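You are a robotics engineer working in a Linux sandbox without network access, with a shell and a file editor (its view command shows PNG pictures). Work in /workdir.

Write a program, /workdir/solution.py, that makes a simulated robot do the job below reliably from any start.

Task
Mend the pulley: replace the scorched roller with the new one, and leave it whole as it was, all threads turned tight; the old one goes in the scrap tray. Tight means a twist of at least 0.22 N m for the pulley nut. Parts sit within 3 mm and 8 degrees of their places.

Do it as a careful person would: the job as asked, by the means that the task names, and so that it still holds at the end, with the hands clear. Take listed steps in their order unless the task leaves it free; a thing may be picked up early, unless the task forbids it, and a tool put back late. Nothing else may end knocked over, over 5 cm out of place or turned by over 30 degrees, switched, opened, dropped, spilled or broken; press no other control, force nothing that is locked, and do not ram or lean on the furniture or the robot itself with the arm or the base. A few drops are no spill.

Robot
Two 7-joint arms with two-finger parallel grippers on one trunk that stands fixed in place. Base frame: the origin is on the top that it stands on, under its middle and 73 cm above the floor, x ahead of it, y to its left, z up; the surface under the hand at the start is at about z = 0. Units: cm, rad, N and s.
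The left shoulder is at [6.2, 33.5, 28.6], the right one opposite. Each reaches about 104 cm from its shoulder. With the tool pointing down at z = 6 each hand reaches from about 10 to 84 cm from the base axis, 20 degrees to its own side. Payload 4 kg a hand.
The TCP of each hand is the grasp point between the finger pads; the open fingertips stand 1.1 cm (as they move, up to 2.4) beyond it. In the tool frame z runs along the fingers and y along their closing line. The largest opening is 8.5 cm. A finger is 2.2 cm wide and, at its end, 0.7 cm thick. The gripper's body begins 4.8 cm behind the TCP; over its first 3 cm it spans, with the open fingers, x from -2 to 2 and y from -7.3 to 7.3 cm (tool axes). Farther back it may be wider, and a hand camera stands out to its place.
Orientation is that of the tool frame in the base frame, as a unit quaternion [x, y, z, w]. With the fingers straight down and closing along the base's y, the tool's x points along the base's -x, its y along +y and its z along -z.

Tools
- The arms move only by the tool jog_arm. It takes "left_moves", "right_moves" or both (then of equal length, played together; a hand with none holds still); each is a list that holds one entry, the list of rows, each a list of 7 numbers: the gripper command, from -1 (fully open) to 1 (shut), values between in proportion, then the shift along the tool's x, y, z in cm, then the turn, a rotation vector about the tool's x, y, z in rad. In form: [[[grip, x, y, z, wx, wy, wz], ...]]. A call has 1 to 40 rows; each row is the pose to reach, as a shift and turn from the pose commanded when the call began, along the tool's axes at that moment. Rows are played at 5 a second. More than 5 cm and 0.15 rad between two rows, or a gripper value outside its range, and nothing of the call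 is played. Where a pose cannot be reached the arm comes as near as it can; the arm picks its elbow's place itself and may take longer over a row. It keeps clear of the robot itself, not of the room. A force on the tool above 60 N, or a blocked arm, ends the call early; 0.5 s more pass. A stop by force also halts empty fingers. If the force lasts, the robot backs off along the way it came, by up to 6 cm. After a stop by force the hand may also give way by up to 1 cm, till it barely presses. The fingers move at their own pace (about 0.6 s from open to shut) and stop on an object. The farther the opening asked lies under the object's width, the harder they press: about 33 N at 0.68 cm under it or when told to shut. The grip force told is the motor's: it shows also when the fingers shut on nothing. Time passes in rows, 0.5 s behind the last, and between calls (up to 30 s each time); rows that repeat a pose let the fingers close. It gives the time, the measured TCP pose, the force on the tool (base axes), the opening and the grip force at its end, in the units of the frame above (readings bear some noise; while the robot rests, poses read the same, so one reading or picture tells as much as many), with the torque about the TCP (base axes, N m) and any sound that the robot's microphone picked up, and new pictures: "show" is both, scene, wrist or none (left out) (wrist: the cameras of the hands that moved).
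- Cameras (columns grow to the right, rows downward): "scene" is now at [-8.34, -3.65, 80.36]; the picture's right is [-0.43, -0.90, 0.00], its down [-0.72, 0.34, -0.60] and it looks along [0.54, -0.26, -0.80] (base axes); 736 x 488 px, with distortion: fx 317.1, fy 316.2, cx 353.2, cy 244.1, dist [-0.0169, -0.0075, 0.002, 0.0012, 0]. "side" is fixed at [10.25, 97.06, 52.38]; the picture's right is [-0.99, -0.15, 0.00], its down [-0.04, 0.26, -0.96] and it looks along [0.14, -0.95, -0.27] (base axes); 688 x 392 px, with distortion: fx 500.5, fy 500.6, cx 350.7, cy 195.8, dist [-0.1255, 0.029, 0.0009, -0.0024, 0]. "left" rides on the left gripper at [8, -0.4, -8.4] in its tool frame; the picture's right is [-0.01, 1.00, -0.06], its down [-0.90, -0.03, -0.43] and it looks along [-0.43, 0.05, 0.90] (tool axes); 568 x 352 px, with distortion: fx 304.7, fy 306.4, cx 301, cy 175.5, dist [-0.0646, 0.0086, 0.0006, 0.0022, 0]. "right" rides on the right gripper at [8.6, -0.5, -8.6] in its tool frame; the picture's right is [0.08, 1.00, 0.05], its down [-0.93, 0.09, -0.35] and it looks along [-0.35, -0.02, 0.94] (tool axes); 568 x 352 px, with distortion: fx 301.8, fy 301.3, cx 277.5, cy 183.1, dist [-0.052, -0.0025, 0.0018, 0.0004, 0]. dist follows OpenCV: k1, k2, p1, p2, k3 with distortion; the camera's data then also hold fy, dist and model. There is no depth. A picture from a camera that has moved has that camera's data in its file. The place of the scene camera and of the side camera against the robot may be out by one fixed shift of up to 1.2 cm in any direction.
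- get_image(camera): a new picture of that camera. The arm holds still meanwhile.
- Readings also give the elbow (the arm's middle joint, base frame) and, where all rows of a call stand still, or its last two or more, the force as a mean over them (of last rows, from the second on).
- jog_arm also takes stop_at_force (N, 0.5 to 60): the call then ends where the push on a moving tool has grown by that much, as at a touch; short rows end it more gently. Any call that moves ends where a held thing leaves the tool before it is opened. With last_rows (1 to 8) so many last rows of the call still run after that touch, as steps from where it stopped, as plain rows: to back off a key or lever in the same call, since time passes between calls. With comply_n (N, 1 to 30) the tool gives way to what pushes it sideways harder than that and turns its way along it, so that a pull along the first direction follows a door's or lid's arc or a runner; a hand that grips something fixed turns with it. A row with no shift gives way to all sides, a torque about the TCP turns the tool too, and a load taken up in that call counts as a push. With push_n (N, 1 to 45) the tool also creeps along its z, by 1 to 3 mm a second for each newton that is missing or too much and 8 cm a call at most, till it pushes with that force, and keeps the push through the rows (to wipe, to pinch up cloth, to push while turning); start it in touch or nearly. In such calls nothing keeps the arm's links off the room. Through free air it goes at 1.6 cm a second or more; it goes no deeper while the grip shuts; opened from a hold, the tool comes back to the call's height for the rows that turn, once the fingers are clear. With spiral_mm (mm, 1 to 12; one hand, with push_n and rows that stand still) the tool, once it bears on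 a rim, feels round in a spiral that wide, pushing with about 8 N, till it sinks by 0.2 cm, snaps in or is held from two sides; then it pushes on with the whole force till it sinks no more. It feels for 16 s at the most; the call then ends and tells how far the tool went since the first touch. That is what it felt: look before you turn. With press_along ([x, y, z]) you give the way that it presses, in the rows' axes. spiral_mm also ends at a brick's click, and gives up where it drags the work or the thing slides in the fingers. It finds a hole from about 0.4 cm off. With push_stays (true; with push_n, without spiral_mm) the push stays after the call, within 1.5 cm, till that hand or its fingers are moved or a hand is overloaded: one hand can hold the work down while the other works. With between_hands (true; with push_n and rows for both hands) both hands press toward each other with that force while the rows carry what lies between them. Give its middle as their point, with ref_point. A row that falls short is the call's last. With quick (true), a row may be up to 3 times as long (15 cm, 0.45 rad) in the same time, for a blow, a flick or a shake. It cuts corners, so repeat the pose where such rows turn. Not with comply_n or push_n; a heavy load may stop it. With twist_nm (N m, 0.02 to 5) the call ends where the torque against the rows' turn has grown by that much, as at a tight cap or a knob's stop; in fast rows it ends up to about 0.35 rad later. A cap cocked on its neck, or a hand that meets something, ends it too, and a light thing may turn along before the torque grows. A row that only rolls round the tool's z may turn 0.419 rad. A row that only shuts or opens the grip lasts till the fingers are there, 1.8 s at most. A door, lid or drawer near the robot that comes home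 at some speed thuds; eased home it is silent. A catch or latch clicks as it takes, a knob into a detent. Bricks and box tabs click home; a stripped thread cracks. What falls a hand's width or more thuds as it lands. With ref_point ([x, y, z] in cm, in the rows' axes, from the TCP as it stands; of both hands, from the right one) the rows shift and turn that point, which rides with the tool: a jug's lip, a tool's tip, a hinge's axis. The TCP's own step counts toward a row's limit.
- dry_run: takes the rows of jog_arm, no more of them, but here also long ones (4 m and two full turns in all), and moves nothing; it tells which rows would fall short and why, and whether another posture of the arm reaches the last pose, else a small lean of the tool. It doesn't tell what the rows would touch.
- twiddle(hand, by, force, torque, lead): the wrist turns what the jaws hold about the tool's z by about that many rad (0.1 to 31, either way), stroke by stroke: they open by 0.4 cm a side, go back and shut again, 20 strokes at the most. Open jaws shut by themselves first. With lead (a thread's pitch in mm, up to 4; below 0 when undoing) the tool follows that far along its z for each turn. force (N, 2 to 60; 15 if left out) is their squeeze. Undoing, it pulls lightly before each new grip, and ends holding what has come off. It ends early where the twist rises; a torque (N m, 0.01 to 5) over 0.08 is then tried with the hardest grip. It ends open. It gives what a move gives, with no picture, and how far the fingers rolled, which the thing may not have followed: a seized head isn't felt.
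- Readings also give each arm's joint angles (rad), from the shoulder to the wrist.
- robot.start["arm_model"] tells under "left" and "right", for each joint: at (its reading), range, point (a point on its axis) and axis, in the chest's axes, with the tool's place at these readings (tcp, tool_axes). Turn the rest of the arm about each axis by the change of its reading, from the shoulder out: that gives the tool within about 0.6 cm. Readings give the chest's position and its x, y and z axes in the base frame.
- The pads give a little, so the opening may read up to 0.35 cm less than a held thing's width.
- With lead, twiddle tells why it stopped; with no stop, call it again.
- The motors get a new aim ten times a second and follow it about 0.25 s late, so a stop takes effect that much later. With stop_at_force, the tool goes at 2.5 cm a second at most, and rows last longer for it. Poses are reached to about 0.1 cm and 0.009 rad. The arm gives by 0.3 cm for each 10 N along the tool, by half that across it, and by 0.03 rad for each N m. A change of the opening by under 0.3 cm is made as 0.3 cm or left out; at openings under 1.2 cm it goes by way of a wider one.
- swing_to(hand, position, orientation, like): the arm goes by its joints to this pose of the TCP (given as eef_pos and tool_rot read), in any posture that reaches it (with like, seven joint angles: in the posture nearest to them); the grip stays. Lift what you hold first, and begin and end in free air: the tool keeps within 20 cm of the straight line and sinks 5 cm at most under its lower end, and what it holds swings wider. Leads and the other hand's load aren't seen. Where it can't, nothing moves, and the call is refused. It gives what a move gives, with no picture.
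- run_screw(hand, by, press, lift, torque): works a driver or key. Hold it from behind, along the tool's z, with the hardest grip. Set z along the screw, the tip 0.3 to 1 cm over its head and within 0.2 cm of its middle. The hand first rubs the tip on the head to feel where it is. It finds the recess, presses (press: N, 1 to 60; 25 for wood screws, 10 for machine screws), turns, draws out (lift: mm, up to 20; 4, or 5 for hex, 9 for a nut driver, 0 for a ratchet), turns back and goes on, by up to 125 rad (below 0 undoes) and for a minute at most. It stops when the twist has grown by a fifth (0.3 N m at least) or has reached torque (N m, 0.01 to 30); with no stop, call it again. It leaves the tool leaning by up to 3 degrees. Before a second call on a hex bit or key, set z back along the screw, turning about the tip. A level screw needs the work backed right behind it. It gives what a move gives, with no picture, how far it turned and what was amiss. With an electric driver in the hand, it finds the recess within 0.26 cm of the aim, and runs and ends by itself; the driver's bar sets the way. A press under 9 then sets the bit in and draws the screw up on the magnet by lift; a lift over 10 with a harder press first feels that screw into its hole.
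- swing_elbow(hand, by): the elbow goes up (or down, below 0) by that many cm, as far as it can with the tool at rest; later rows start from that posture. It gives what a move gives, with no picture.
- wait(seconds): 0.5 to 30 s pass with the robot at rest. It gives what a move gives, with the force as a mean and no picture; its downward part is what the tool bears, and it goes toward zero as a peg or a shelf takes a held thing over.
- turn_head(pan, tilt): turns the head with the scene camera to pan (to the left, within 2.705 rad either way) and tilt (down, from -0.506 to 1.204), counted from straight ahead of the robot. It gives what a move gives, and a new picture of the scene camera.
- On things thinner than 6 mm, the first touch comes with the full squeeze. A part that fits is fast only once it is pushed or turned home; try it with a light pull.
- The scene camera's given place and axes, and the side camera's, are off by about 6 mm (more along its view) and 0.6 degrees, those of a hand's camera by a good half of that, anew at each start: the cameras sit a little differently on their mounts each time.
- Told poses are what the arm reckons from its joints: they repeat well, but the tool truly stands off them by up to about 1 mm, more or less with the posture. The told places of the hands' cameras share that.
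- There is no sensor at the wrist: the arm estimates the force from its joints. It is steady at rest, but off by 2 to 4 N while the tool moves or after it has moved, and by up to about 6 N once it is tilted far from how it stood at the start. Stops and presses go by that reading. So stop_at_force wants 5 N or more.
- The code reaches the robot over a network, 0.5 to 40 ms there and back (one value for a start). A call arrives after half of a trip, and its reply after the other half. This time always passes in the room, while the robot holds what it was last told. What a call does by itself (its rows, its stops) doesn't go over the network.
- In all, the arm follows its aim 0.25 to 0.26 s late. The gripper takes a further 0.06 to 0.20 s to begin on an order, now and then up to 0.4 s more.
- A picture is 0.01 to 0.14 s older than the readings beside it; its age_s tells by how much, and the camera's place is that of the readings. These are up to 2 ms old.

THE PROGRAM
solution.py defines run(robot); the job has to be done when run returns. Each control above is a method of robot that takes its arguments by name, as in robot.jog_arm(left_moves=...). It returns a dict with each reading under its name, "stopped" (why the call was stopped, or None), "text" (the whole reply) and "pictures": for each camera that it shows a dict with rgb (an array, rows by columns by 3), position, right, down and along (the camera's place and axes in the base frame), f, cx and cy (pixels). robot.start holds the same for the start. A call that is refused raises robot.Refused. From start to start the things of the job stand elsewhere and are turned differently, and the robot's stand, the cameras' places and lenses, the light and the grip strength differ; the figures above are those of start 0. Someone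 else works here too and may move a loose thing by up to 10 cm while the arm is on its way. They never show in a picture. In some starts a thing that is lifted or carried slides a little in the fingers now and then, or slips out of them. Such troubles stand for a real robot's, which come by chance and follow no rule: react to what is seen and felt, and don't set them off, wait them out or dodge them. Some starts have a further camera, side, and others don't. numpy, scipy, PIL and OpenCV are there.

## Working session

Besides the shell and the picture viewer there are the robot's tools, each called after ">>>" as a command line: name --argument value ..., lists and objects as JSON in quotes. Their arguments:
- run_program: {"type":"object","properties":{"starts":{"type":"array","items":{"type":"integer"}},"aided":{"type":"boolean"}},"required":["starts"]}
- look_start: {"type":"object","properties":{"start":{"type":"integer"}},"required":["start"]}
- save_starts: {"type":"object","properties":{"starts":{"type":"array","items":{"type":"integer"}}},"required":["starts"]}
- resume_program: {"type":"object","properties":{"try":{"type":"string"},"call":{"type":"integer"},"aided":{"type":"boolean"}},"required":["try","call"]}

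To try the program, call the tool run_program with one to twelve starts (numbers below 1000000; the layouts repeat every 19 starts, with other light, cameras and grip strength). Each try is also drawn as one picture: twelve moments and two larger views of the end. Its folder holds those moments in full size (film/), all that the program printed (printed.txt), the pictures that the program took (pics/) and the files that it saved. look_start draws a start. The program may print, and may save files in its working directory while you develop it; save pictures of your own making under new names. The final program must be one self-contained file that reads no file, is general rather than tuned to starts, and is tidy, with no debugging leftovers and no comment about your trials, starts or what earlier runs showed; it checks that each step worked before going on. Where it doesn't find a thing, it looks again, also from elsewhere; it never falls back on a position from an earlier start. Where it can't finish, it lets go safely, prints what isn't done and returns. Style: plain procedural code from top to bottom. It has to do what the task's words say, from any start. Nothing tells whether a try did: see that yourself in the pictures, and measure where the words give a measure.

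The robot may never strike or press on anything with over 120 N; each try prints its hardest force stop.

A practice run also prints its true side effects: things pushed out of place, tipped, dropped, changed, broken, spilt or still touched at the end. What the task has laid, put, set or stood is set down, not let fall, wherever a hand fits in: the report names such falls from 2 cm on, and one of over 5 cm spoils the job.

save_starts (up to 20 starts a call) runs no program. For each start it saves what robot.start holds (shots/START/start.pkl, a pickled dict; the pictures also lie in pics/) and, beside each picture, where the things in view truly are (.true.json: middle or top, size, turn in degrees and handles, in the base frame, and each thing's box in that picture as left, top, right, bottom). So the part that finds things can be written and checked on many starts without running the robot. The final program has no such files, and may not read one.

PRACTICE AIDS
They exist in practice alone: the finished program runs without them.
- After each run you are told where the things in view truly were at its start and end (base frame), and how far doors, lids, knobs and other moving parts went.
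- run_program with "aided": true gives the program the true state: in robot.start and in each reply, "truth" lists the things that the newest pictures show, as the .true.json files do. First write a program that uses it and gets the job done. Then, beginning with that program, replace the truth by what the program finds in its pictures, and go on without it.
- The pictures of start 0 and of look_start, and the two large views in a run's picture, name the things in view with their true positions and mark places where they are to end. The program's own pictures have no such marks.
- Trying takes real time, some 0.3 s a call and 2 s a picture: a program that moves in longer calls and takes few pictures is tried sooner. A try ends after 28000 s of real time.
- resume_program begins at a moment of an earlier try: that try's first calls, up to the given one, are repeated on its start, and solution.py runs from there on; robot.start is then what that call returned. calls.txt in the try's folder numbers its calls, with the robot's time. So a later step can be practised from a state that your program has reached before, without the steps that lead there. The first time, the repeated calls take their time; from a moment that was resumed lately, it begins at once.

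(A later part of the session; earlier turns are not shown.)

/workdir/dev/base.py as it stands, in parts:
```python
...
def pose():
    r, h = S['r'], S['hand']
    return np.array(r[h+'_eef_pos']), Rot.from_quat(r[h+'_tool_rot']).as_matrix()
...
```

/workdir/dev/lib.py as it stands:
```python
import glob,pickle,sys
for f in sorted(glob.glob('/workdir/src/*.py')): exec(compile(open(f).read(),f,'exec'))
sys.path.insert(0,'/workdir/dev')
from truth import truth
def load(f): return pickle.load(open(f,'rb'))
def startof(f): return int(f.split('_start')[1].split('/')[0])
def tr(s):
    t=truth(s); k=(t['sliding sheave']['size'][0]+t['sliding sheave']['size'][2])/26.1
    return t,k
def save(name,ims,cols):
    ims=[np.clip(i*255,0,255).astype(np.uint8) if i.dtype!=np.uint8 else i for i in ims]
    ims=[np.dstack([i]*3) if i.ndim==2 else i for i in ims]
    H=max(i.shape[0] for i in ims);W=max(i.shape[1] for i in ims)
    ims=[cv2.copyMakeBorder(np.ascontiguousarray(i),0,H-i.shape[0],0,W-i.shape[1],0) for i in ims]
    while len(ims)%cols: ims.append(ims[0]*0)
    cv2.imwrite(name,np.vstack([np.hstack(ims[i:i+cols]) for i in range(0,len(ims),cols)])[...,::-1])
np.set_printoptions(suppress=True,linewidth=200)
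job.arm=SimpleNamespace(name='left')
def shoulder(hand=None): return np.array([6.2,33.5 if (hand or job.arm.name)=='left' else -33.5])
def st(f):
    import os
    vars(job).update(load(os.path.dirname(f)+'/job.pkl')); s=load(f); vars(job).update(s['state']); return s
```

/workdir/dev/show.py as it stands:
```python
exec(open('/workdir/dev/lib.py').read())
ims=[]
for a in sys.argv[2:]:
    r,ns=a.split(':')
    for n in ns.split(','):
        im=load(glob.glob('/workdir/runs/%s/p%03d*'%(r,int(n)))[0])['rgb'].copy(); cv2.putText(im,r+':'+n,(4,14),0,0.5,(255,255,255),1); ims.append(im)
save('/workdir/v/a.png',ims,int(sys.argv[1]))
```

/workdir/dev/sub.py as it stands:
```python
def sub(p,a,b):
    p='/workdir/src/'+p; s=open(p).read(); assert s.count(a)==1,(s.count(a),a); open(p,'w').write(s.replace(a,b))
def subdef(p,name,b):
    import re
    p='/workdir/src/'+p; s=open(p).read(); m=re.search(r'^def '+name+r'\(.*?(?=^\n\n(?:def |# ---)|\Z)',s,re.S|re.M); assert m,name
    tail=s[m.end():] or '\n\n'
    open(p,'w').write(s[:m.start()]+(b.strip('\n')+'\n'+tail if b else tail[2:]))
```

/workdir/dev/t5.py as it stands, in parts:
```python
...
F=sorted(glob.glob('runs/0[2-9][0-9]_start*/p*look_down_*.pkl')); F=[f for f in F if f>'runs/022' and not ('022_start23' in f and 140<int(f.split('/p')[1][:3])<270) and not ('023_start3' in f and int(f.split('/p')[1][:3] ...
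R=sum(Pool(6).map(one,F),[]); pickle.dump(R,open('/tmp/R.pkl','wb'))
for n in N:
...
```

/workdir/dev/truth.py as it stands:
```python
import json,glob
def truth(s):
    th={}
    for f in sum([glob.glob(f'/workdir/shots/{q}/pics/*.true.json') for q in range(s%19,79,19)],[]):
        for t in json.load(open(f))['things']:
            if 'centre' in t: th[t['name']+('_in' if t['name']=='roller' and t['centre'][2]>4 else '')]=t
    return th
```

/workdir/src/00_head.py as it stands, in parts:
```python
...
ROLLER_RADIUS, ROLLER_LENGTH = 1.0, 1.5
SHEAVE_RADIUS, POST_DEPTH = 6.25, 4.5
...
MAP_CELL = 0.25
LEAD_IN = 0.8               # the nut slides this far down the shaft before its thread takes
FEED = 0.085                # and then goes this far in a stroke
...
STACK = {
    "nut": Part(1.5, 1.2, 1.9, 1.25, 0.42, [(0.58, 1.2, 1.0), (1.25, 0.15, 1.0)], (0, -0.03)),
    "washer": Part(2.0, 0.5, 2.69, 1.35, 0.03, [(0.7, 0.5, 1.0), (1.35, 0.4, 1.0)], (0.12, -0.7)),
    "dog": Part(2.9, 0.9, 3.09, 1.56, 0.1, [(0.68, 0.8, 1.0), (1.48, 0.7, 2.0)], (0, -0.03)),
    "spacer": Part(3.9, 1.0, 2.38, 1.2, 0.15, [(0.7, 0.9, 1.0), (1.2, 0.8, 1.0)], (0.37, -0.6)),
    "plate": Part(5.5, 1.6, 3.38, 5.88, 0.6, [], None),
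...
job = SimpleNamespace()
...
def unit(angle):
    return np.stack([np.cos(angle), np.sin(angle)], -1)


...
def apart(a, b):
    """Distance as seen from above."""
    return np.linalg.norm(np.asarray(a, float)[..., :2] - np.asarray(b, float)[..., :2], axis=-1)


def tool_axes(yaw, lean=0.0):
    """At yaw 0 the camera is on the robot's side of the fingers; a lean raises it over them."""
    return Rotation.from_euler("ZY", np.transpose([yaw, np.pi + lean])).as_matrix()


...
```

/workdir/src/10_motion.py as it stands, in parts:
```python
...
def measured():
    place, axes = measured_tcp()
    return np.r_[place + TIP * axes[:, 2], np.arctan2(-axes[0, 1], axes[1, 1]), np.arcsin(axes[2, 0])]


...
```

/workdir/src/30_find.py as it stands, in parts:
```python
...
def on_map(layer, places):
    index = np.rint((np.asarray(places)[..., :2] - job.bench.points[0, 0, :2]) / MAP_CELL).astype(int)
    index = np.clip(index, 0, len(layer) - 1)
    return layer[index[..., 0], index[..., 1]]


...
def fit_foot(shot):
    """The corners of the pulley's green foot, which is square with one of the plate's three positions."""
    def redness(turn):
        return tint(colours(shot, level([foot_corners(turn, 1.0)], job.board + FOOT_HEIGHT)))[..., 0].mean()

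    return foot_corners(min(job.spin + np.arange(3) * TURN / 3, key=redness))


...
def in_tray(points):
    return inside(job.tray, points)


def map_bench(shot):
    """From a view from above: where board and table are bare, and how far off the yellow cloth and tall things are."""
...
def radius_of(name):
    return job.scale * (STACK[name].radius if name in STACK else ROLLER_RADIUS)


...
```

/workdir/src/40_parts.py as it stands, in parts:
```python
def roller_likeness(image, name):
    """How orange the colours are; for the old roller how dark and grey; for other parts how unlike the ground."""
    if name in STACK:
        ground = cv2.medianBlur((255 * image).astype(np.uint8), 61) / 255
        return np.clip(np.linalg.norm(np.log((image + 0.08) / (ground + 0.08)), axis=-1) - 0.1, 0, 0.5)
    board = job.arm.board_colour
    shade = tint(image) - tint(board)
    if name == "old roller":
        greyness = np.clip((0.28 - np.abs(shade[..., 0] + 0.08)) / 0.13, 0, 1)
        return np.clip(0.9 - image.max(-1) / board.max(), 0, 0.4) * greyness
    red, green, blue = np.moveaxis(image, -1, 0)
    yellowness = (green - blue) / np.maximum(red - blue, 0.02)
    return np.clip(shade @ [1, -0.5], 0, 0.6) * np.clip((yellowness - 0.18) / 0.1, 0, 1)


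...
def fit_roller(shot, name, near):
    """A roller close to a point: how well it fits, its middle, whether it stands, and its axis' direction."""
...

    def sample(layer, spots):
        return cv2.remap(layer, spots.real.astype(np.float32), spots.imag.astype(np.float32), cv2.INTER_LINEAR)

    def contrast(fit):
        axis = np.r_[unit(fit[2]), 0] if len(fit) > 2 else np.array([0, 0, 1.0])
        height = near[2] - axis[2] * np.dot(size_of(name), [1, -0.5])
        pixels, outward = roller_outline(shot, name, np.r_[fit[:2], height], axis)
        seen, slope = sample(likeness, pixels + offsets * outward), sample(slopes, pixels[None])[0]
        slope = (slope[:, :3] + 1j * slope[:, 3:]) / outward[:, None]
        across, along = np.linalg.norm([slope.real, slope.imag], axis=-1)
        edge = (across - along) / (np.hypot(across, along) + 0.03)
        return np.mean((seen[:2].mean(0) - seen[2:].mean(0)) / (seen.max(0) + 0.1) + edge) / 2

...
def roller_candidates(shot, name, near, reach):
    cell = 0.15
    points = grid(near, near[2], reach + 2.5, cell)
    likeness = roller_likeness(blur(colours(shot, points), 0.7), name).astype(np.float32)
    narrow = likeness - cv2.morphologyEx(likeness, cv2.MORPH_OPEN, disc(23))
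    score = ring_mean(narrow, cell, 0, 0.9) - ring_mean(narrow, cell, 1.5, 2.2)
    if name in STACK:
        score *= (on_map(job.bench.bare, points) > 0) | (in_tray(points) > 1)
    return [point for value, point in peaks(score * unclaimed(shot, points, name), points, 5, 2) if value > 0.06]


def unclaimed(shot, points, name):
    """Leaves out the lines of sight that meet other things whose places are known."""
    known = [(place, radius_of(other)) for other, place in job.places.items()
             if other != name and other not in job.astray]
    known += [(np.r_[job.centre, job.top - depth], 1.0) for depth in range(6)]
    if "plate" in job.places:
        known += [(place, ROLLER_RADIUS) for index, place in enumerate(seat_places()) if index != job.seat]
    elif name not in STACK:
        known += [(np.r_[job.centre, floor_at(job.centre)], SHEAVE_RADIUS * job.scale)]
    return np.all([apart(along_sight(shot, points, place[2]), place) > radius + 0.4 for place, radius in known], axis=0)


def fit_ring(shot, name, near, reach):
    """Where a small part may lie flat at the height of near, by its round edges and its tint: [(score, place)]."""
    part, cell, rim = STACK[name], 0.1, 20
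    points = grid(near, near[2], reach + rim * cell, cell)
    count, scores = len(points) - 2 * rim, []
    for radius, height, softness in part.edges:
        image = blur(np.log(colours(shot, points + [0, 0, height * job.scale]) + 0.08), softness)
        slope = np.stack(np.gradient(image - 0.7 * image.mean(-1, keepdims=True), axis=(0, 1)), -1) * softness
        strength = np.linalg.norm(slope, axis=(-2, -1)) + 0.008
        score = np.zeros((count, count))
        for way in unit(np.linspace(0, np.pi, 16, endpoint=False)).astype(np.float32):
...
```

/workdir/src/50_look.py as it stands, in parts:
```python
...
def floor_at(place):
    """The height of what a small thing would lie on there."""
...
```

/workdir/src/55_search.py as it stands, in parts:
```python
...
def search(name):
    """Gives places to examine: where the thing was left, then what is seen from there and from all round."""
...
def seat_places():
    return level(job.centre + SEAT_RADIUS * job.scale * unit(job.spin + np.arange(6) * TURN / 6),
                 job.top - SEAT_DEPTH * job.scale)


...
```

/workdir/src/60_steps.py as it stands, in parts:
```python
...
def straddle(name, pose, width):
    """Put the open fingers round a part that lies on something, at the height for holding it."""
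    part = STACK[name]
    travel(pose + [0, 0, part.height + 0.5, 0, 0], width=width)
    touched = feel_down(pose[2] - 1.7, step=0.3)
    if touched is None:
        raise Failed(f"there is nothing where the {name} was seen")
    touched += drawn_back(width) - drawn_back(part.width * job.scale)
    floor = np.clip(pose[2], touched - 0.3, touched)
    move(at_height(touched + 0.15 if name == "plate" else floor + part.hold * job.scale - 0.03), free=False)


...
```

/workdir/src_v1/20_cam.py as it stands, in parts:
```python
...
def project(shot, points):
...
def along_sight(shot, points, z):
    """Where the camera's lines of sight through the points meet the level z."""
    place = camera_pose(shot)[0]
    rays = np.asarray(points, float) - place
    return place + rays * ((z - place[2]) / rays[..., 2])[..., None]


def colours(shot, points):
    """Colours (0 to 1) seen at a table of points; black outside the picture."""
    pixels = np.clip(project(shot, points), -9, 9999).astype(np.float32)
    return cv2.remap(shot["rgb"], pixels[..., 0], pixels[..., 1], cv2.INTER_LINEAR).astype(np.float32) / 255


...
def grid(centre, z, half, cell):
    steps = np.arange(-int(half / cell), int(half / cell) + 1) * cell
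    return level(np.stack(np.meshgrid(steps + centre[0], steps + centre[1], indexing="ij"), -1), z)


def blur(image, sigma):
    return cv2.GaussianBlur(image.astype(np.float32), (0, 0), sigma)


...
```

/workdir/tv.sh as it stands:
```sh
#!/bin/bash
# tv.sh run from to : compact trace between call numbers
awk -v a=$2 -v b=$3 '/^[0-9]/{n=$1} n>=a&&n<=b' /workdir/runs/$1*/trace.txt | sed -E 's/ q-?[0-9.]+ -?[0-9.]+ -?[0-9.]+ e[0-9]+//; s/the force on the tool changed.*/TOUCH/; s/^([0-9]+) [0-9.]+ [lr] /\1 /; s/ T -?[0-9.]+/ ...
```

>>> run_program --starts '[0,5,6,7]' --aided true

```text
start 0: the program ran to its end; ended at 773 s after 728 calls; force stops 0; side effects: none; picture: runs/035_start0/film.png
truly, at the start (base frame, cm): roller middle [23.6, -17.2, 2.2], turned -143.0 degrees; roller middle [24.9, -2.8, 6.8], turned 139.0 degrees; ramp plate middle [27.6, -5.2, 8.9], turned -101.0 degrees; starter dog middle [27.7, -5.2, 11.2], turned -101.0 degrees; bronze spacer middle [27.7, -5.2, 10.2], turned -101.0 degrees; thrust washer middle [27.7, -5.2, 11.9], turned -101.0 degrees; pulley nut middle [27.7, -5.2, 12.8], turned -101.0 degrees; scorched roller middle [28.4, -1.4, 6.8], turned 79.0 degrees; scrap tray top [31.1, -21.8, 1.6], turned 75.0 degrees; scrap tray middle [31.1, -21.8, 2.4], turned 75.0 degrees; pulley leaflet middle [51.9, -13.2, 12.7], turned -99.0 degrees; fork oil bottle middle [61.0, 21.3, 10.9], turned 62.0 degrees; sliding sheave middle [27.7, -5.2, 7.5], turned -101.0 degrees; pulley board middle [27.7, -5.2, 0.8], turned -101.0 degrees
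truly, at the end (base frame, cm): roller middle [23.6, -17.2, 2.2], turned -143.0 degrees; roller middle [24.9, -2.8, 6.8], turned 139.0 degrees; ramp plate middle [27.7, -5.2, 8.9], turned -101.0 degrees; starter dog middle [21.1, 8.3, 1.7], turned 6.0 degrees; bronze spacer middle [25.6, 10.2, 1.7], turned -171.0 degrees; thrust washer middle [34.2, 7.8, 1.5], turned -107.0 degrees; pulley nut middle [24.1, 14.2, 1.8], turned -137.0 degrees; scorched roller middle [28.4, -1.5, 6.8], turned 79.0 degrees; scrap tray top [32.1, -22.6, 1.6], turned 75.0 degrees
Trouble while trying to recover: the fingers did not close on the nut.
Trouble while trying to recover: the fingers did not close on the nut.
Trouble while trying to recover: the nut is nowhere to be seen.
Trouble while trying to recover: the nut is nowhere to be seen.
Trouble while trying to recover: the fingers did not close on the dog.
real 988 s, cpu 65

start 5: the program ran to its end; ended at 802 s after 807 calls; force stops 0; side effects: va dog on the floor; picture: runs/035_start5/film.png
truly, at the start (base frame, cm): roller middle [35.7, -10.7, 6.0], turned -78.0 degrees; roller middle [28.5, -24.2, 1.6], turned 101.0 degrees; roller middle [32.3, -9.6, 6.0], turned -138.0 degrees; ramp plate middle [34.9, -7.2, 8.0], turned -78.0 degrees; starter dog middle [35.0, -7.2, 10.3], turned -78.0 degrees; bronze spacer middle [35.0, -7.2, 9.3], turned -78.0 degrees; thrust washer middle [35.0, -7.2, 10.9], turned -78.0 degrees; pulley nut middle [35.0, -7.2, 11.8], turned -78.0 degrees; scrap tray top [38.9, -22.5, 1.0], turned 117.0 degrees; welding rod box middle [35.4, -45.1, 8.1], turned 179.0 degrees; pulley leaflet middle [59.4, -8.5, 12.5], turned -95.0 degrees; sliding sheave middle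 [35.0, -7.2, 6.7], turned -78.0 degrees; scrap tray middle [38.9, -22.5, 1.7], turned 117.0 degrees; heat paint can middle [62.2, 24.7, 9.6], turned 46.0 degrees; pulley board middle [33.5, -7.5, 0.1], turned -96.0 degrees
truly, at the end (base frame, cm): roller middle [35.7, -10.7, 6.0], turned -78.0 degrees; roller middle [28.5, -24.3, 1.6], turned 101.0 degrees; roller middle [32.3, -9.7, 6.0], turned -138.0 degrees; ramp plate middle [34.9, -7.3, 8.0], turned -77.0 degrees; starter dog middle [-95.5, 249.9, -72.1], turned 144.0 degrees; bronze spacer middle [-0.3, 19.3, -0.1], turned -154.0 degrees; thrust washer middle [42.0, 5.2, 0.8], turned -155.0 degrees; pulley nut middle [39.8, 19.7, 0.0], turned -62.0 degrees; scrap tray top [38.9, -22.6, 1.0], turned 117.0 degrees; welding rod box middle [35.4, -45.1, 8.1], turned 179.0 degrees
Trouble while trying to recover: the fingers did not close on the nut.
Trouble while trying to recover: the dog is nowhere to be seen.
Trouble while trying to recover: the fingers did not close on the dog.
Trouble while trying to recover: a pose is out of reach.
Trouble while trying to recover: a pose is out of reach.
Trouble while trying to recover: the spacer is nowhere to be seen.
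Trouble while trying to recover: the spacer is nowhere to be seen.
Trouble while trying to recover: the spacer is nowhere to be seen.
Trouble while trying to recover: the spacer is nowhere to be seen.
real 900 s, cpu 93

start 6: the program ran to its end; ended at 409 s after 348 calls; force stops 0; side effects: none; picture: runs/035_start6/film.png
truly, at the start (base frame, cm): roller middle [22.6, -8.2, 6.3], turned -114.0 degrees; roller middle [26.2, -7.8, 6.3], turned -54.0 degrees; roller middle [32.7, -14.2, 2.0], turned 5.0 degrees; ramp plate middle [24.0, -4.9, 8.3], turned -114.0 degrees; starter dog middle [24.1, -4.9, 10.5], turned -114.0 degrees; bronze spacer middle [24.1, -4.9, 9.6], turned -114.0 degrees; pulley nut middle [24.1, -4.9, 12.0], turned -114.0 degrees; scrap tray top [23.1, -26.1, 1.4], turned 140.0 degrees; degreaser spray middle [36.0, -52.7, 13.2], turned -45.0 degrees; pulley leaflet middle [47.9, -10.2, 12.2], turned -101.0 degrees; sliding sheave middle [24.1, -4.9, 7.0], turned -114.0 degrees
truly, at the end (base frame, cm): 
real 515 s, cpu 19

start 7: the program ran to its end; ended at 558 s after 488 calls; force stops 0; side effects: none; picture: runs/035_start7/film.png
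truly, at the start (base frame, cm): roller middle [33.6, -4.0, 5.6], turned -96.0 degrees; roller middle [30.6, -16.4, 1.4], turned -25.0 degrees; roller middle [30.9, -1.9, 5.6], turned -156.0 degrees; ramp plate middle [34.0, -0.6, 7.5], turned -96.0 degrees; starter dog middle [34.0, -0.6, 9.7], turned -96.0 degrees; bronze spacer middle [34.0, -0.6, 8.8], turned -96.0 degrees; thrust washer middle [34.0, -0.6, 10.4], turned -96.0 degrees; pulley nut middle [34.0, -0.6, 11.2], turned 50.0 degrees; scrap tray top [38.9, -19.6, 0.8], turned -18.0 degrees; sliding sheave middle [34.0, -0.6, 6.2], turned -96.0 degrees; degreaser spray middle [32.1, -44.9, 12.8], turned -158.0 degrees; scrap tray middle [38.9, -19.6, 1.6], turned -18.0 degrees; pulley leaflet middle [59.3, -4.7, 11.6], turned -89.0 degrees; pulley board middle [33.4, -2.4, 0.0], turned -91.0 degrees; yellow t-shirt middle [35.6, 46.1, 2.8], its own corners (two of the hem, then the upper outer ends) [[27.6, 46.7, -0.6], [35.2, 48.3, -0.6], [37.1, 36.2, -0.6], [29.7, 53.5, -0.4]], the middle of its top edge [44.8, 40.6, -0.6], 17% lying open
truly, at the end (base frame, cm): roller middle [33.6, -4.0, 5.6], turned -96.0 degrees; roller middle [30.7, -16.5, 1.4], turned -25.0 degrees; roller middle [30.9, -2.0, 5.6], turned -156.0 degrees; ramp plate middle [34.0, -0.7, 7.5], turned -96.0 degrees; starter dog middle [30.0, 19.0, 0.8], turned -96.0 degrees; bronze spacer middle [39.7, 27.3, -0.3], turned -74.0 degrees; thrust washer middle [29.5, 11.9, 0.7], turned -27.0 degrees; pulley nut middle [23.5, 8.5, 1.0], turned -46.0 degrees; scrap tray top [38.9, -19.6, 0.8], turned -18.0 degrees; degreaser spray middle [32.1, -44.9, 12.8], turned -158.0 degrees; yellow t-shirt middle [35.6, 46.1, 2.8], its own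 corners (two of the hem, then the upper outer ends) [[27.6, 46.7, -0.6], [35.2, 48.3, -0.6], [37.1, 36.2, -0.6], [29.7, 53.5, -0.4]], the middle of its top edge [44.8, 40.6, -0.6], 17% lying open
Trouble while trying to recover: the fingers did not close on the washer.
Trouble while trying to recover: the fingers did not close on the washer.
Trouble while trying to recover: the fingers did not close on the washer.
real 704 s, cpu 33
```

```bash
cd /workdir && cat > dev/drops.py <<'E'
# one line per practice drop: true state and what was done
import sys,glob,re
T={'nut':'pulley nut','washer':'thrust washer','dog':'starter dog','spacer':'bronze spacer','plate':'ramp plate'}
for d in sorted(glob.glob('/workdir/runs/%s*'%sys.argv[1])):
    name=None
    for l in open(d+'/trace.txt'):
        w=l.split()
        if 'DROP' in l: name=w[3]; out=['%s/%s %s:'%(d.split('start')[1],w[1],name)]; bad=False; tilt=None
        if not name: continue
        if 'TRUE '+T.get(name,'roller') in l:
            m=re.search(r'\[(.*)\] (\S+) (\S+)',l); tilt=float(m[3]); out.append('(%s t%.0f)'%(m[1].replace(',',''),tilt))
        elif 'TROUBLE' in l: out.append('!'+w[1]); bad=True
        elif 'slant' in l and '#' in l: out.append('s'+w[3])
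        elif 'BACK' in l or 'LOST' in l:
            bad|=name in('nut','dog') and (tilt or 0)>5
            print(*(out if bad or len(sys.argv)>2 else out[:2]+[o for o in out if o[0]=='s']),w[2],w[1]); name=None
E
python dev/drops.py 035 all
```

```text
0/103 nut: (27.7 4.2 1.8 t0) (27.7 9.7 1.8 t0) BACK 137
0/147 nut: (27.9 2.9 2.5 t37) !207 !227 !292 !357 LOST 358
0/385 washer: (35.8 4.2 1.5 t180) (34.2 7.8 1.5 t180) BACK 411
0/438 dog: (24.9 4.5 1.7 t180) !456 (21.1 8.3 1.7 t180) s-0.43 (27.8 12.9 1.7 t0) (21.1 8.3 1.7 t0) s0.53 BACK 542
0/552 dog: (24.6 4.1 2.2 t158) (21.1 8.1 1.7 t180) s-0.53 (27.8 12.9 1.7 t0) (21.2 8.3 1.7 t0) s0.47 BACK 637
0/664 spacer: (30.2 4.8 1.8 t4) (24.1 14.4 1.7 t0) BACK 690
0/699 spacer: (25.6 10.2 1.7 t0) BACK 725
5/104 nut: (39.6 26.4 0.4 t106) (40.2 20.4 0.4 t106) !173 (25.0 2.6 1.2 t0) (39.9 19.8 0.0 t0) BACK 208
5/218 nut: (38.0 7.7 1.2 t0) (39.8 19.7 0.0 t0) BACK 252
5/279 washer: (41.3 4.5 0.8 t0) (42.0 5.2 0.8 t0) BACK 305
5/331 dog: (71.0 53.1 -34.2 t80) (-11.8 189.2 -72.1 t90) (-51.9 218.3 -72.1 t90) (-87.0 243.7 -72.1 t90) (-95.5 249.9 -72.1 t90) !395 !416 !466 !517 LOST 518
5/545 spacer: (-0.3 19.3 -0.1 t180) !609 !674 !739 !804 LOST 805
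6/135 washer: (15.4 7.3 1.2 t0) (16.6 6.5 1.2 t0) BACK 161
6/187 dog: (31.8 8.1 1.4 t0) (40.1 22.2 0.2 t0) s0.41 BACK 217
6/227 dog: (25.8 -1.0 8.4 t0) (40.2 22.1 0.2 t0) s0.21 BACK 257
6/284 spacer: (42.4 26.7 0.2 t0) (44.8 27.0 0.2 t0) BACK 310
6/319 spacer: (40.4 14.5 1.5 t180) BACK 345
7/117 nut: (31.6 1.7 7.8 t0) (23.4 8.6 1.0 t0) BACK 151
7/161 nut: (21.8 5.5 1.0 t0) (23.6 8.5 1.0 t0) BACK 195
7/222 washer: (32.1 3.7 7.3 t180) !238 (31.9 3.7 7.5 t158) (31.9 3.7 7.3 t180) !257 (32.2 4.1 7.0 t176) (32.1 4.2 7.3 t180) !274 (25.9 21.2 1.7 t90) (30.1 24.7 -0.5 t180) (29.5 11.9 0.7 t180) BACK 301
7/328 dog: (32.7 10.6 0.8 t0) (30.1 18.9 0.8 t0) s0.28 BACK 358
7/368 dog: (32.0 11.7 1.1 t11) (30.0 19.0 0.8 t0) s0.31 BACK 398
7/424 spacer: (36.4 11.6 0.9 t0) (39.6 27.4 -0.3 t0) BACK 450
7/459 spacer: (37.2 16.5 0.9 t0) (39.7 27.3 -0.3 t0) BACK 485
```

```bash
cd /workdir && ./tv.sh 035_start0 147 228 | grep -vE "travel|DRY|go_near" | cut -c1-110 | head -90
```

```text
147 let_fall [27.57 4.75 16.71] 178.6 F -0.5 -0.9 1.0 w 3.76 0  heard: thud
   # 147 DROP nut
151 PIC p151_look_down_search.pkl
      TRUE pulley nut [27.9, 2.9, 2.5] -152.0 37
155 PIC p155_look_down_locate_part.pkl
   # 155 nut 0.06 [16.67 13.30 0.08]
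   # 155 nut [0.20 [16.31 10.65 1.36] False -0.23]
159 PIC p159_look_down_locate_part.pkl
   # 159 nut 0.37 [27.97 3.04 1.28]
   # 159 nut [0.24 [28.39 3.01 2.56] False 1.23]
163 PIC p163_look_down_locate_part.pkl
   # 163 nut 0.04 [13.34 8.69 0.08]
   # 163 nut [0.20 [15.40 6.64 1.36] False 2.99]
170 PIC p170_look_down_search.pkl
174 PIC p174_look_down_locate_part.pkl
   # 174 nut 0.08 [28.71 16.53 1.28]
   # 174 nut [0.19 [29.81 17.69 2.56] False 1.40]
178 PIC p178_look_down_locate_part.pkl
   # 178 nut 0.04 [33.46 8.82 1.28]
196 PIC p196_look_down_search.pkl
200 PIC p200_look_down_locate_part.pkl
   # 200 nut 0.07 [24.45 -23.66 1.68]
   # 200 nut [0.40 [26.59 -25.92 2.96] False 1.28]
204 feel_down<put_right [26.44 -26.05 3.30] -106.9 F -0.3 -0.8 3.1 w 3.76 0 TOUCH
205 feel_down<put_right [26.49 -25.98 3.24] -106.9 F -1.2 0.1 6.0 w 3.76 0  
206 jaws<grip [26.55 -26.02 3.24] -106.9 F -0.3 -1.0 6.4 w 1.16 0  
207 jaws<grip [26.40 -25.99 3.21] -107.0 F -1.4 -0.2 6.5 w 2.36 0  
   # 207 TROUBLE recover the fingers did not close on the nut
208 PIC p208_attempt.pkl
      TRUE scrap tray [32.1, -22.6, 2.4] 75.0 0
212 PIC p212_look_down_search.pkl
216 PIC p216_look_down_locate_part.pkl
   # 216 nut 0.40 [27.87 3.04 1.28]
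   # 216 nut [0.27 [27.98 3.13 2.56] False 1.21]
220 PIC p220_look_down_locate_part.pkl
   # 220 nut 0.12 [14.49 -8.24 1.28]
   # 220 nut [0.59 [15.08 -5.94 2.56] False 2.96]
224 feel_down<put_right [15.10 -5.99 2.33] 169.5 F -2.0 -0.3 6.6 w 3.88 0  
225 feel_down<put_right [15.11 -6.02 2.27] 169.7 F -2.0 0.0 7.1 w 3.88 0  
226 jaws<grip [15.14 -6.05 2.25] 169.8 F -2.2 0.0 7.2 w 1.16 0  
227 jaws<grip [15.16 -6.08 2.27] 170.0 F -3.2 0.1 5.2 w 2.36 0  
   # 227 TROUBLE recover the fingers did not close on the nut
228 PIC p228_attempt.pkl
```

```bash
cd /workdir && python dev/show.py 2 035_start0:151,159,200,220; ./tv.sh 035_start7 226 258 | grep -vE "travel|DRY|go_near" | cut -c1-100;  ./tv.sh 035_start0 446 457 | grep -vE "travel|DRY|go_near" | cut -c1-100; ./tv.sh 035_start5 108 174 | grep -vE "travel|DRY|go_near|lower_held" | cut -c1-100
```

```text
226 PIC p226_look_down_search.pkl
      TRUE thrust washer [32.1, 3.7, 7.3] 110.0 180
230 PIC p230_look_down_locate_part.pkl
   # 230 washer 0.70 [32.19 3.75 7.16]
234 feel_down<straddle [32.28 3.63 6.93] 89.8 F -2.5 -1.3 2.6 w 3.76 0 TOUCH
235 feel_down<straddle [32.28 3.65 6.87] 90.0 F -1.4 -0.5 7.0 w 3.76 1  
236 straddle<pick_up [32.18 3.65 6.94] 90.0 F -1.2 -1.5 2.4 w 3.76 0  
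237 jaws<grip [32.35 3.72 7.10] 90.0 F 0.1 -2.1 3.6 w 2.28 2  
238 jaws<grip [32.33 3.74 7.15] 90.0 F -1.4 -2.4 0.1 w 3.08 0  
   # 238 TROUBLE recover the fingers did not close on the washer
239 PIC p239_attempt.pkl
      TRUE ramp plate [34.0, -0.6, 7.6] -96.0 3
      TRUE starter dog [34.0, -0.7, 9.8] -97.0 3
      TRUE bronze spacer [34.0, -0.6, 8.8] -95.0 3
      TRUE thrust washer [31.9, 3.7, 7.5] 113.0 158
243 PIC p243_look_down_search.pkl
      TRUE ramp plate [34.0, -0.7, 7.5] -96.0 0
      TRUE starter dog [34.1, -0.7, 9.7] -97.0 0
      TRUE bronze spacer [34.1, -0.7, 8.8] -95.0 0
      TRUE thrust washer [31.9, 3.7, 7.3] 111.0 180
247 PIC p247_look_down_locate_part.pkl
   # 247 washer 0.71 [31.99 3.75 7.16]
251 feel_down<straddle [32.01 3.72 7.01] 149.7 F -0.1 -2.0 2.8 w 3.76 0 TOUCH
252 feel_down<straddle [31.97 3.67 6.90] 150.2 F -1.7 -1.6 5.6 w 3.76 0  
253 feel_down<straddle [31.97 3.64 6.90] 150.1 F -1.4 -2.3 3.9 w 3.76 0 TOUCH
254 feel_down<straddle [31.99 3.66 6.87] 150.0 F -2.4 -2.6 7.7 w 3.8 1  
255 straddle<pick_up [32.01 3.71 6.93] 150.1 F -1.1 -2.2 2.5 w 3.76 0  
256 jaws<grip [31.95 3.60 7.11] 150.0 F -2.5 -3.3 4.8 w 2.2 3  
257 jaws<grip [31.93 3.64 7.15] 150.1 F -1.6 -2.5 0.5 w 3.08 0  
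   # 257 TROUBLE recover the fingers did not close on the washer
258 PIC p258_attempt.pkl
      TRUE ramp plate [34.0, -0.6, 7.6] -96.0 4
      TRUE starter dog [34.1, -0.6, 9.8] -97.0 4
      TRUE bronze spacer [34.1, -0.6, 8.9] -95.0 4
      TRUE thrust washer [32.2, 4.1, 7.0] 108.0 176
446 PIC p446_look_down_locate_part.pkl
   # 446 dog 0.68 [25.00 4.63 1.28]
450 feel_down<straddle [24.73 4.14 3.22] 59.7 F -0.4 -0.2 2.2 w 4.28 0 TOUCH
451 feel_down<straddle [24.78 4.17 3.12] 59.8 F -0.2 -0.6 5.6 w 4.28 1  
452 feel_down<straddle [24.81 4.17 3.14] 59.8 F -0.1 1.1 2.6 w 4.28 0 TOUCH
453 feel_down<straddle [24.81 4.18 3.07] 59.7 F 0.5 0.5 6.9 w 4.28 1  
454 straddle<pick_up [24.81 4.18 3.07] 59.7 F 0.6 0.4 6.8 w 4.28 1  
455 jaws<grip [24.72 4.22 2.87] 59.8 F 0.4 -1.4 2.4 w 2.39 0  
456 jaws<grip [24.72 4.22 2.87] 59.8 F 0.3 -1.3 2.5 w 3.59 0  
   # 456 TROUBLE recover the fingers did not close on the dog
457 PIC p457_attempt.pkl
      TRUE pulley nut [28.4, 3.3, 1.8] -123.0 0
108 PIC p108_look_down_search.pkl
      TRUE pulley nut [39.6, 26.4, 0.4] -25.0 106
112 PIC p112_look_down_locate_part.pkl
   # 112 nut 0.38 [39.53 26.32 -0.90]
   # 112 nut [0.38 [39.67 25.66 0.38] True 25.66]
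116 feel_down<straddle [39.68 25.66 -0.72] -105.2 F -1.1 1.0 1.7 w 3.63 0 TOUCH
117 feel_down<straddle [39.68 25.65 -0.73] -105.2 F -2.0 0.9 6.7 w 3.63 0  
118 straddle<pick_up [39.59 25.66 -0.23] -105.2 F -0.6 1.2 0.6 w 3.63 0  
119 jaws<grip [39.58 25.65 -0.23] -105.2 F -0.2 1.0 0.5 w 2.57 60  
126 jaws<let_go [39.86 19.76 -0.25] -120.1 F -0.4 0.6 0.4 w 3.7 0  
130 PIC p130_look_down_locate_part.pkl
      TRUE pulley nut [40.2, 20.4, 0.4] -41.0 106
   # 130 nut 0.38 [39.97 20.20 -0.90]
   # 130 nut [0.35 [40.17 19.74 0.38] True 19.74]
134 PIC p134_look_down_search.pkl
138 PIC p138_look_down_locate_part.pkl
   # 138 nut 0.06 [14.52 6.89 -0.90]
142 PIC p142_look_down_locate_part.pkl
   # 142 nut 0.03 [32.04 14.13 0.30]
   # 142 nut [0.15 [33.01 16.01 1.58] False 1.46]
146 PIC p146_look_down_locate_part.pkl
   # 146 nut 0.38 [40.00 20.33 -0.90]
   # 146 nut [0.38 [40.10 19.79 0.38] True 19.79]
150 feel_down<straddle [40.12 19.77 -0.74] 45.0 F 0.9 1.1 1.8 w 3.7 0 TOUCH
151 feel_down<straddle [40.13 19.74 -0.74] 45.0 F 1.4 0.6 5.5 w 3.7 0  
152 straddle<pick_up [40.07 19.76 -0.21] 45.0 F 0.4 1.5 -0.1 w 3.7 0  
153 jaws<grip [40.07 19.75 -0.22] 45.0 F 0.4 1.4 0.0 w 2.57 58  
154 jaws<let_go [40.07 19.75 -0.22] 45.0 F 0.4 1.4 -0.1 w 3.4 0  
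158 feel_down<straddle [40.42 20.14 -0.24] 44.9 F 0.3 1.1 1.6 w 3.7 0 TOUCH
159 feel_down<straddle [40.43 20.15 -0.25] 44.8 F -0.3 1.4 9.7 w 3.73 1  
160 straddle<pick_up [40.40 20.17 0.21] 44.9 F 0.4 0.5 1.0 w 3.7 0  
161 jaws<grip [40.44 20.15 0.21] 44.9 F 0.7 0.7 0.2 w 2.57 57  
162 jaws<grip [40.46 20.14 0.21] 44.7 F 0.7 0.7 0.3 w 2.57 56  
169 jaws<let_go [24.48 2.43 1.69] 44.9 F -0.6 1.2 0.6 w 3.7 0  
170 turn_over<put_right [24.06 2.00 2.16] 45.1 F 1.0 1.6 1.2 w 3.7 0  
171 reach_down<turn_over [24.10 2.00 1.67] 45.1 F 0.4 1.1 1.1 w 3.7 0  
172 jaws<grip [24.09 2.02 1.66] 45.1 F 0.5 1.5 1.0 w 1.49 0  
173 jaws<grip [24.09 2.02 1.65] 45.1 F 0.5 1.6 0.9 w 2.41 0  
   # 173 TROUBLE recover the fingers did not close on the nut
174 PIC p174_attempt.pkl
      TRUE pulley nut [25.0, 2.6, 1.2] -102.0 0
      TRUE scorched roller [31.5, -6.2, 6.0] 162.0 6
```

View /workdir/v/a.png

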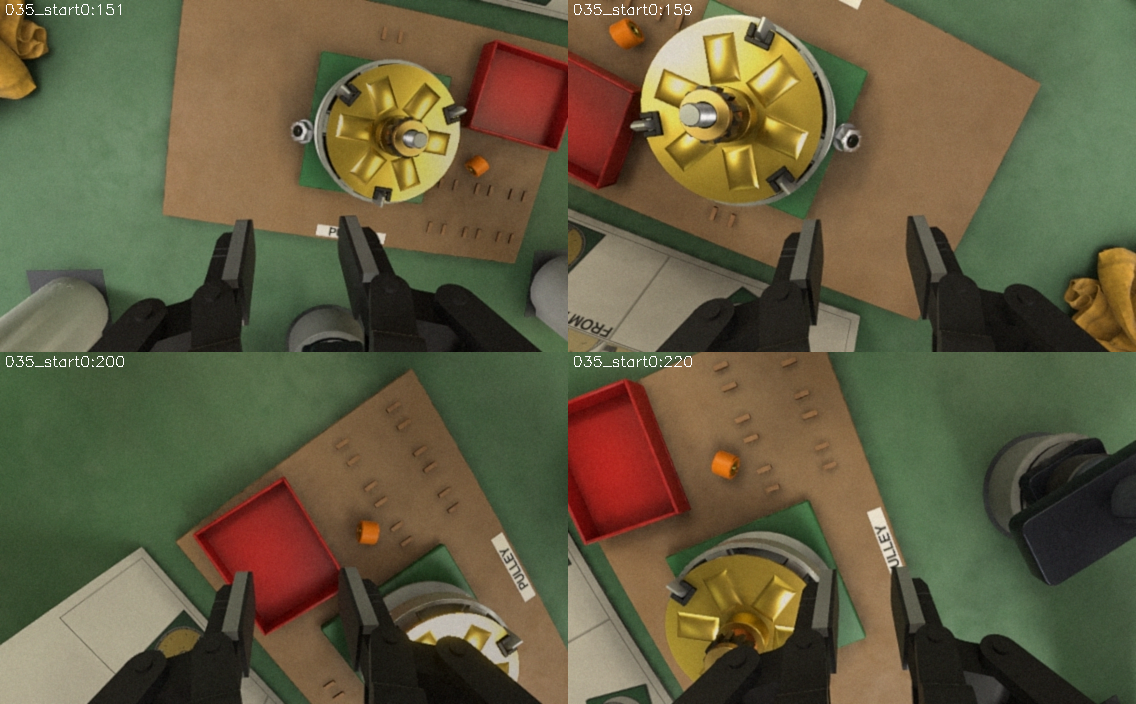

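```bash
cd /workdir && cat > /tmp/ed.py <<'E'
exec(open('dev/sub.py').read())
subdef('20_cam.py','picture','''
def picture():
    shot = job.robot.get_image(camera=job.arm.name)["pictures"][job.arm.name]
    return dict(shot, fix=job.arm.camera_fix, pose=measured())
''')
sub('40_parts.py','''    """Leaves out the lines of sight that meet other things whose places are known."""''','''    """Leaves out the lines of sight that meet the fingers, or other things whose places are known."""''')
sub('40_parts.py','''    if "plate" in job.places:
        known +=''','''    known += [(shot["pose"][:3] + tool_axes(*shot["pose"][3:]) @ [0, side * (2 + up / 3), -up], 1.3)
              for side in (-1, 0, 1) for up in range(0, 7, 2)]
    if "plate" in job.places:
        known +=''')
sub('40_parts.py','''        axis = np.r_[unit(fit[2]), 0] if len(fit) > 2 else np.array([0, 0, 1.0])
''','''        axis = np.r_[np.cos(cant) * unit(fit[2]), np.sin(cant)] if len(fit) > 2 else np.array([0, 0, 1.0])
''')
sub('40_parts.py','''
    def sample(layer, spots):''','''    cant = NUT_CANT if name == "nut" else 0.0

    def sample(layer, spots):''')
sub('00_head.py','LEAD_IN = 0.8 ','NUT_CANT = 0.28             # of its axis, when the nut lies on its side\nLEAD_IN = 0.8 ')
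sub('60_steps.py','''    floor = np.clip(pose[2], touched - 0.3, touched)
''','''    give = 0.25 if apart(pose, job.centre) < SHEAVE_RADIUS * job.scale else 0.0     # the loose plate rocks
    floor = np.clip(pose[2], touched - 0.3, touched + give)
''')
E
python /tmp/ed.py; cat > dev/t12.py <<'E'
exec(open('dev/lib.py').read())
from multiprocessing import Pool
T={'nut':'pulley nut','washer':'thrust washer','dog':'starter dog','spacer':'bronze spacer'}
def one(f):
    s=st(f); out=[]
    if not hasattr(job,'foot') or job.bench.board.ndim!=2 or len(job.bench.board)!=4: job.overview['pose']=s['pose']; job.foot=fit_foot(job.overview); map_bench(job.overview)
    ts={x['name']:x for x in s['truth'] or []}
    for name in T:
        if name not in job.places: continue
        near=np.r_[s['position'][:2],job.board]
        t=ts.get(T[name]); others=[x['centre'] for x in ts.values() if x['name'] in T.values() and x is not t]
        for kind,fs in (('ring',fit_ring(s,name,near,24)),('cyl',[(r.score,r.place) for r in (fit_roller(s,name,p) for p in roller_candidates(s,name,near+[0,0,radius_of(name)],24))])):
            for sc,p in fs:
                if on_map(job.bench.clear,p)<=0 or abs(floor_at(p)-job.board)>3: continue
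                good=t and apart(along_sight(s,p,t['centre'][2]),t['centre'])<1.5
                if not good and any(apart(along_sight(s,p,o[2]),o)<1.5 for o in others): continue
                out.append((kind,name,bool(good),round(float(sc),2),t['tilt'] if good else None,f[5:].split('_look')[0],np.round(p[:2]-job.centre).tolist()))
    return out
fs=sorted(sum((glob.glob('runs/%s*/p*search*'%r) for r in sys.argv[1:]),[]))
R=sum(Pool(4).map(one,fs),[]); print(len(fs))
for kind in('ring','cyl'):
    print(kind,'false'); [print('  ',*r[1:2],*r[3:4],*r[5:]) for r in sorted([r for r in R if r[0]==kind and not r[2]],key=lambda r:-r[3])[:8]]
    print(kind,'true',' '.join('%s%.2f/%d'%(r[1][0],r[3],r[4]) for r in sorted([r for r in R if r[0]==kind and r[2]],key=lambda r:r[3]) if kind=='ring' and r[3]<0.5 or 10<r[4]<170))
E
nproc; time python dev/t12.py 031 032 033 035
```

```text
2
92
ring false
   washer 0.88 033_start93/p149 [8.0, 38.0]
   spacer 0.88 033_start93/p149 [9.0, 38.0]
   spacer 0.72 032_start59/p357 [9.0, -13.0]
   spacer 0.68 032_start59/p327 [9.0, -13.0]
   spacer 0.67 032_start59/p268 [9.0, -13.0]
   dog 0.67 033_start93/p149 [9.0, 38.0]
   spacer 0.66 032_start59/p193 [9.0, -13.0]
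   nut 0.65 033_start93/p149 [9.0, 38.0]
ring true n0.27/0 n0.32/106 n0.33/106 n0.39/0 n0.41/37 n0.42/37 n0.42/37 n0.42/37 n0.43/37 n0.44/37 n0.45/37 n0.46/37 d0.75/158 d0.79/11
cyl false
   nut 0.6 033_start93/p149 [9.0, 38.0]
   spacer 0.6 033_start93/p149 [9.0, 38.0]
   washer 0.59 033_start93/p149 [9.0, 38.0]
   nut 0.57 032_start59/p193 [9.0, -13.0]
   nut 0.57 032_start59/p268 [9.0, -13.0]
   nut 0.56 032_start59/p327 [9.0, -13.0]
   dog 0.56 035_start5/p597 [-14.0, 4.0]
   spacer 0.55 032_start59/p327 [9.0, -13.0]
cyl true n0.39/106 n0.44/106
real	5m31.380s
user	10m30.000s
sys	0m15.523s
```

```bash
cd /workdir && sed -i 's/^R=sum(Pool(4).map(one,fs),\[\]); print(len(fs))/R=sum(Pool(2).map(one,fs),[]); pickle.dump(R,open("\/tmp\/R.pkl","wb")); sys.exit()/' dev/t12.py && python dev/t12.py 031 032 033 035 && cat > dev/t13.py <<'E'
exec(open('dev/lib.py').read())
R=load('/tmp/R.pkl'); ims=[]
for kind in('ring','cyl'):
    seen=[]
    for r in sorted([r for r in R if r[0]==kind and not r[2]],key=lambda r:-r[3]):
        run=r[5].split('/')[0]
        if any(run==a and apart(r[6],b)<3 for a,b in seen): continue
        seen.append((run,r[6])); s=st(glob.glob('runs/'+r[5]+'*')[0])
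        im=(255*colours(s,grid(job.centre+r[6],job.board,6,0.12))).astype(np.uint8); cv2.putText(im,'%s %s %.2f'%(kind[0],r[1][0],r[3]),(2,11),0,0.4,(0,255,255),1); ims.append(im)
        if len(seen)==22: break
save('v/a.png',ims,11)
E
python dev/t13.py
```

```text
(no output)
```

View /workdir/v/a.png

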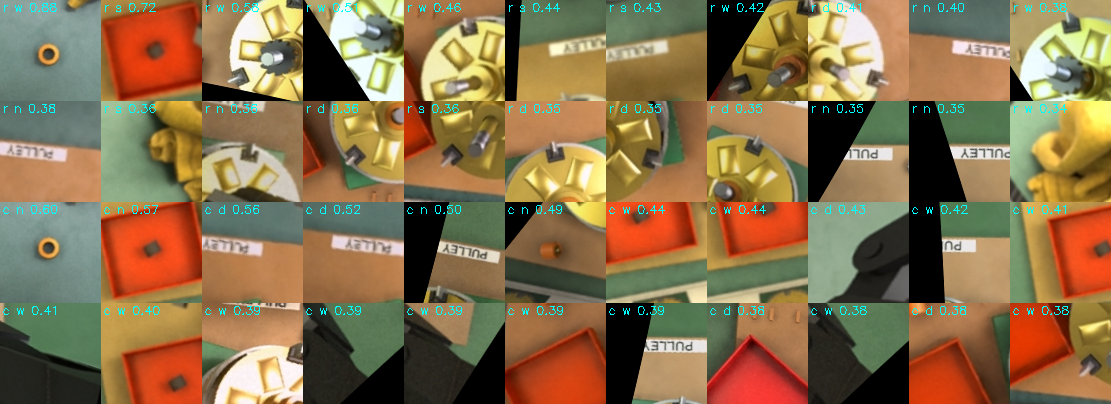

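```bash
cd /workdir && cat > /tmp/ed.py <<'E'
exec(open('dev/sub.py').read())
subdef('40_parts.py','unclaimed','''
def unclaimed(shot, points, name):
    """Leaves out the lines of sight that meet the hand, or other things whose places are known."""
    known = [(place, radius_of(other)) for other, place in job.places.items()
             if other != name and other not in job.astray]
    known += [(np.r_[job.centre, job.top - depth], 1.0) for depth in range(6)]
    if "plate" in job.places:
        known += [(place, ROLLER_RADIUS) for index, place in enumerate(seat_places()) if index != job.seat]
    if points[..., 2].max() < job.board + 3:
        known += [(np.r_[job.centre, floor_at(job.centre)], SHEAVE_RADIUS * job.scale)]
    beside, below = np.moveaxis(project(shot, points) - project(shot, shot["pose"][:3]), -1, 0) / shot["f"]
    free = [(below < -0.12) | (np.abs(beside) > 0.3 + below)]
    return np.all(free + [apart(along_sight(shot, points, place[2]), place) > radius + 0.4 for place, radius in known], axis=0)


def change_at(shot, place):
    """How much the bench there has changed its looks since it was first seen."""
    place = along_sight(shot, place, floor_at(place))
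    points = grid(place, place[2], 4, 0.25)
    change = np.subtract(*(np.log(blur(colours(view, points), 1.5) + 0.08) for view in (shot, job.overview)))
    return np.linalg.norm(change - np.median(change, axis=(0, 1)), axis=-1)[apart(points, place) < 1.2].mean()
''')
sub('40_parts.py','''    if name in STACK:
        score *= (on_map(job.bench.bare, points) > 0) | (in_tray(points) > 1)
''','''    if name in STACK:
        score *= (on_map(job.bench.bare, points) > 0) | (in_tray(points) > 1.5)
''')
E
python /tmp/ed.py; sed -i "s/np.round(p\[:2\]-job.centre).tolist()))/np.round(p[:2]-job.centre).tolist(),float(change_at(s,p))))/" dev/t12.py; python dev/t12.py 031 033 035; sed -i "s/if r\[0\]==kind and not r\[2\]\]/if r[0]==kind and not r[2] and r[7]>0.2]/; s/'%s %s %.2f'%(kind\[0\],r\[1\]\[0\],r\[3\])/'%s%s %.2f %.2f'%(kind[0],r[1][0],r[3],r[7])/" dev/t13.py; echo "print(' '.join('%s%.2f'%(r[1][0],r[7]) for r in sorted([r for r in R if r[2]],key=lambda r:r[7])[:20]))" >> dev/t13.py; python dev/t13.py
```

```text
w0.18 w0.20 w0.20 n0.22 n0.22 n0.22 n0.22 w0.22 w0.23 w0.23 n0.24 n0.25 n0.25 n0.25 n0.25 n0.25 w0.25 w0.25 w0.25 w0.25
```

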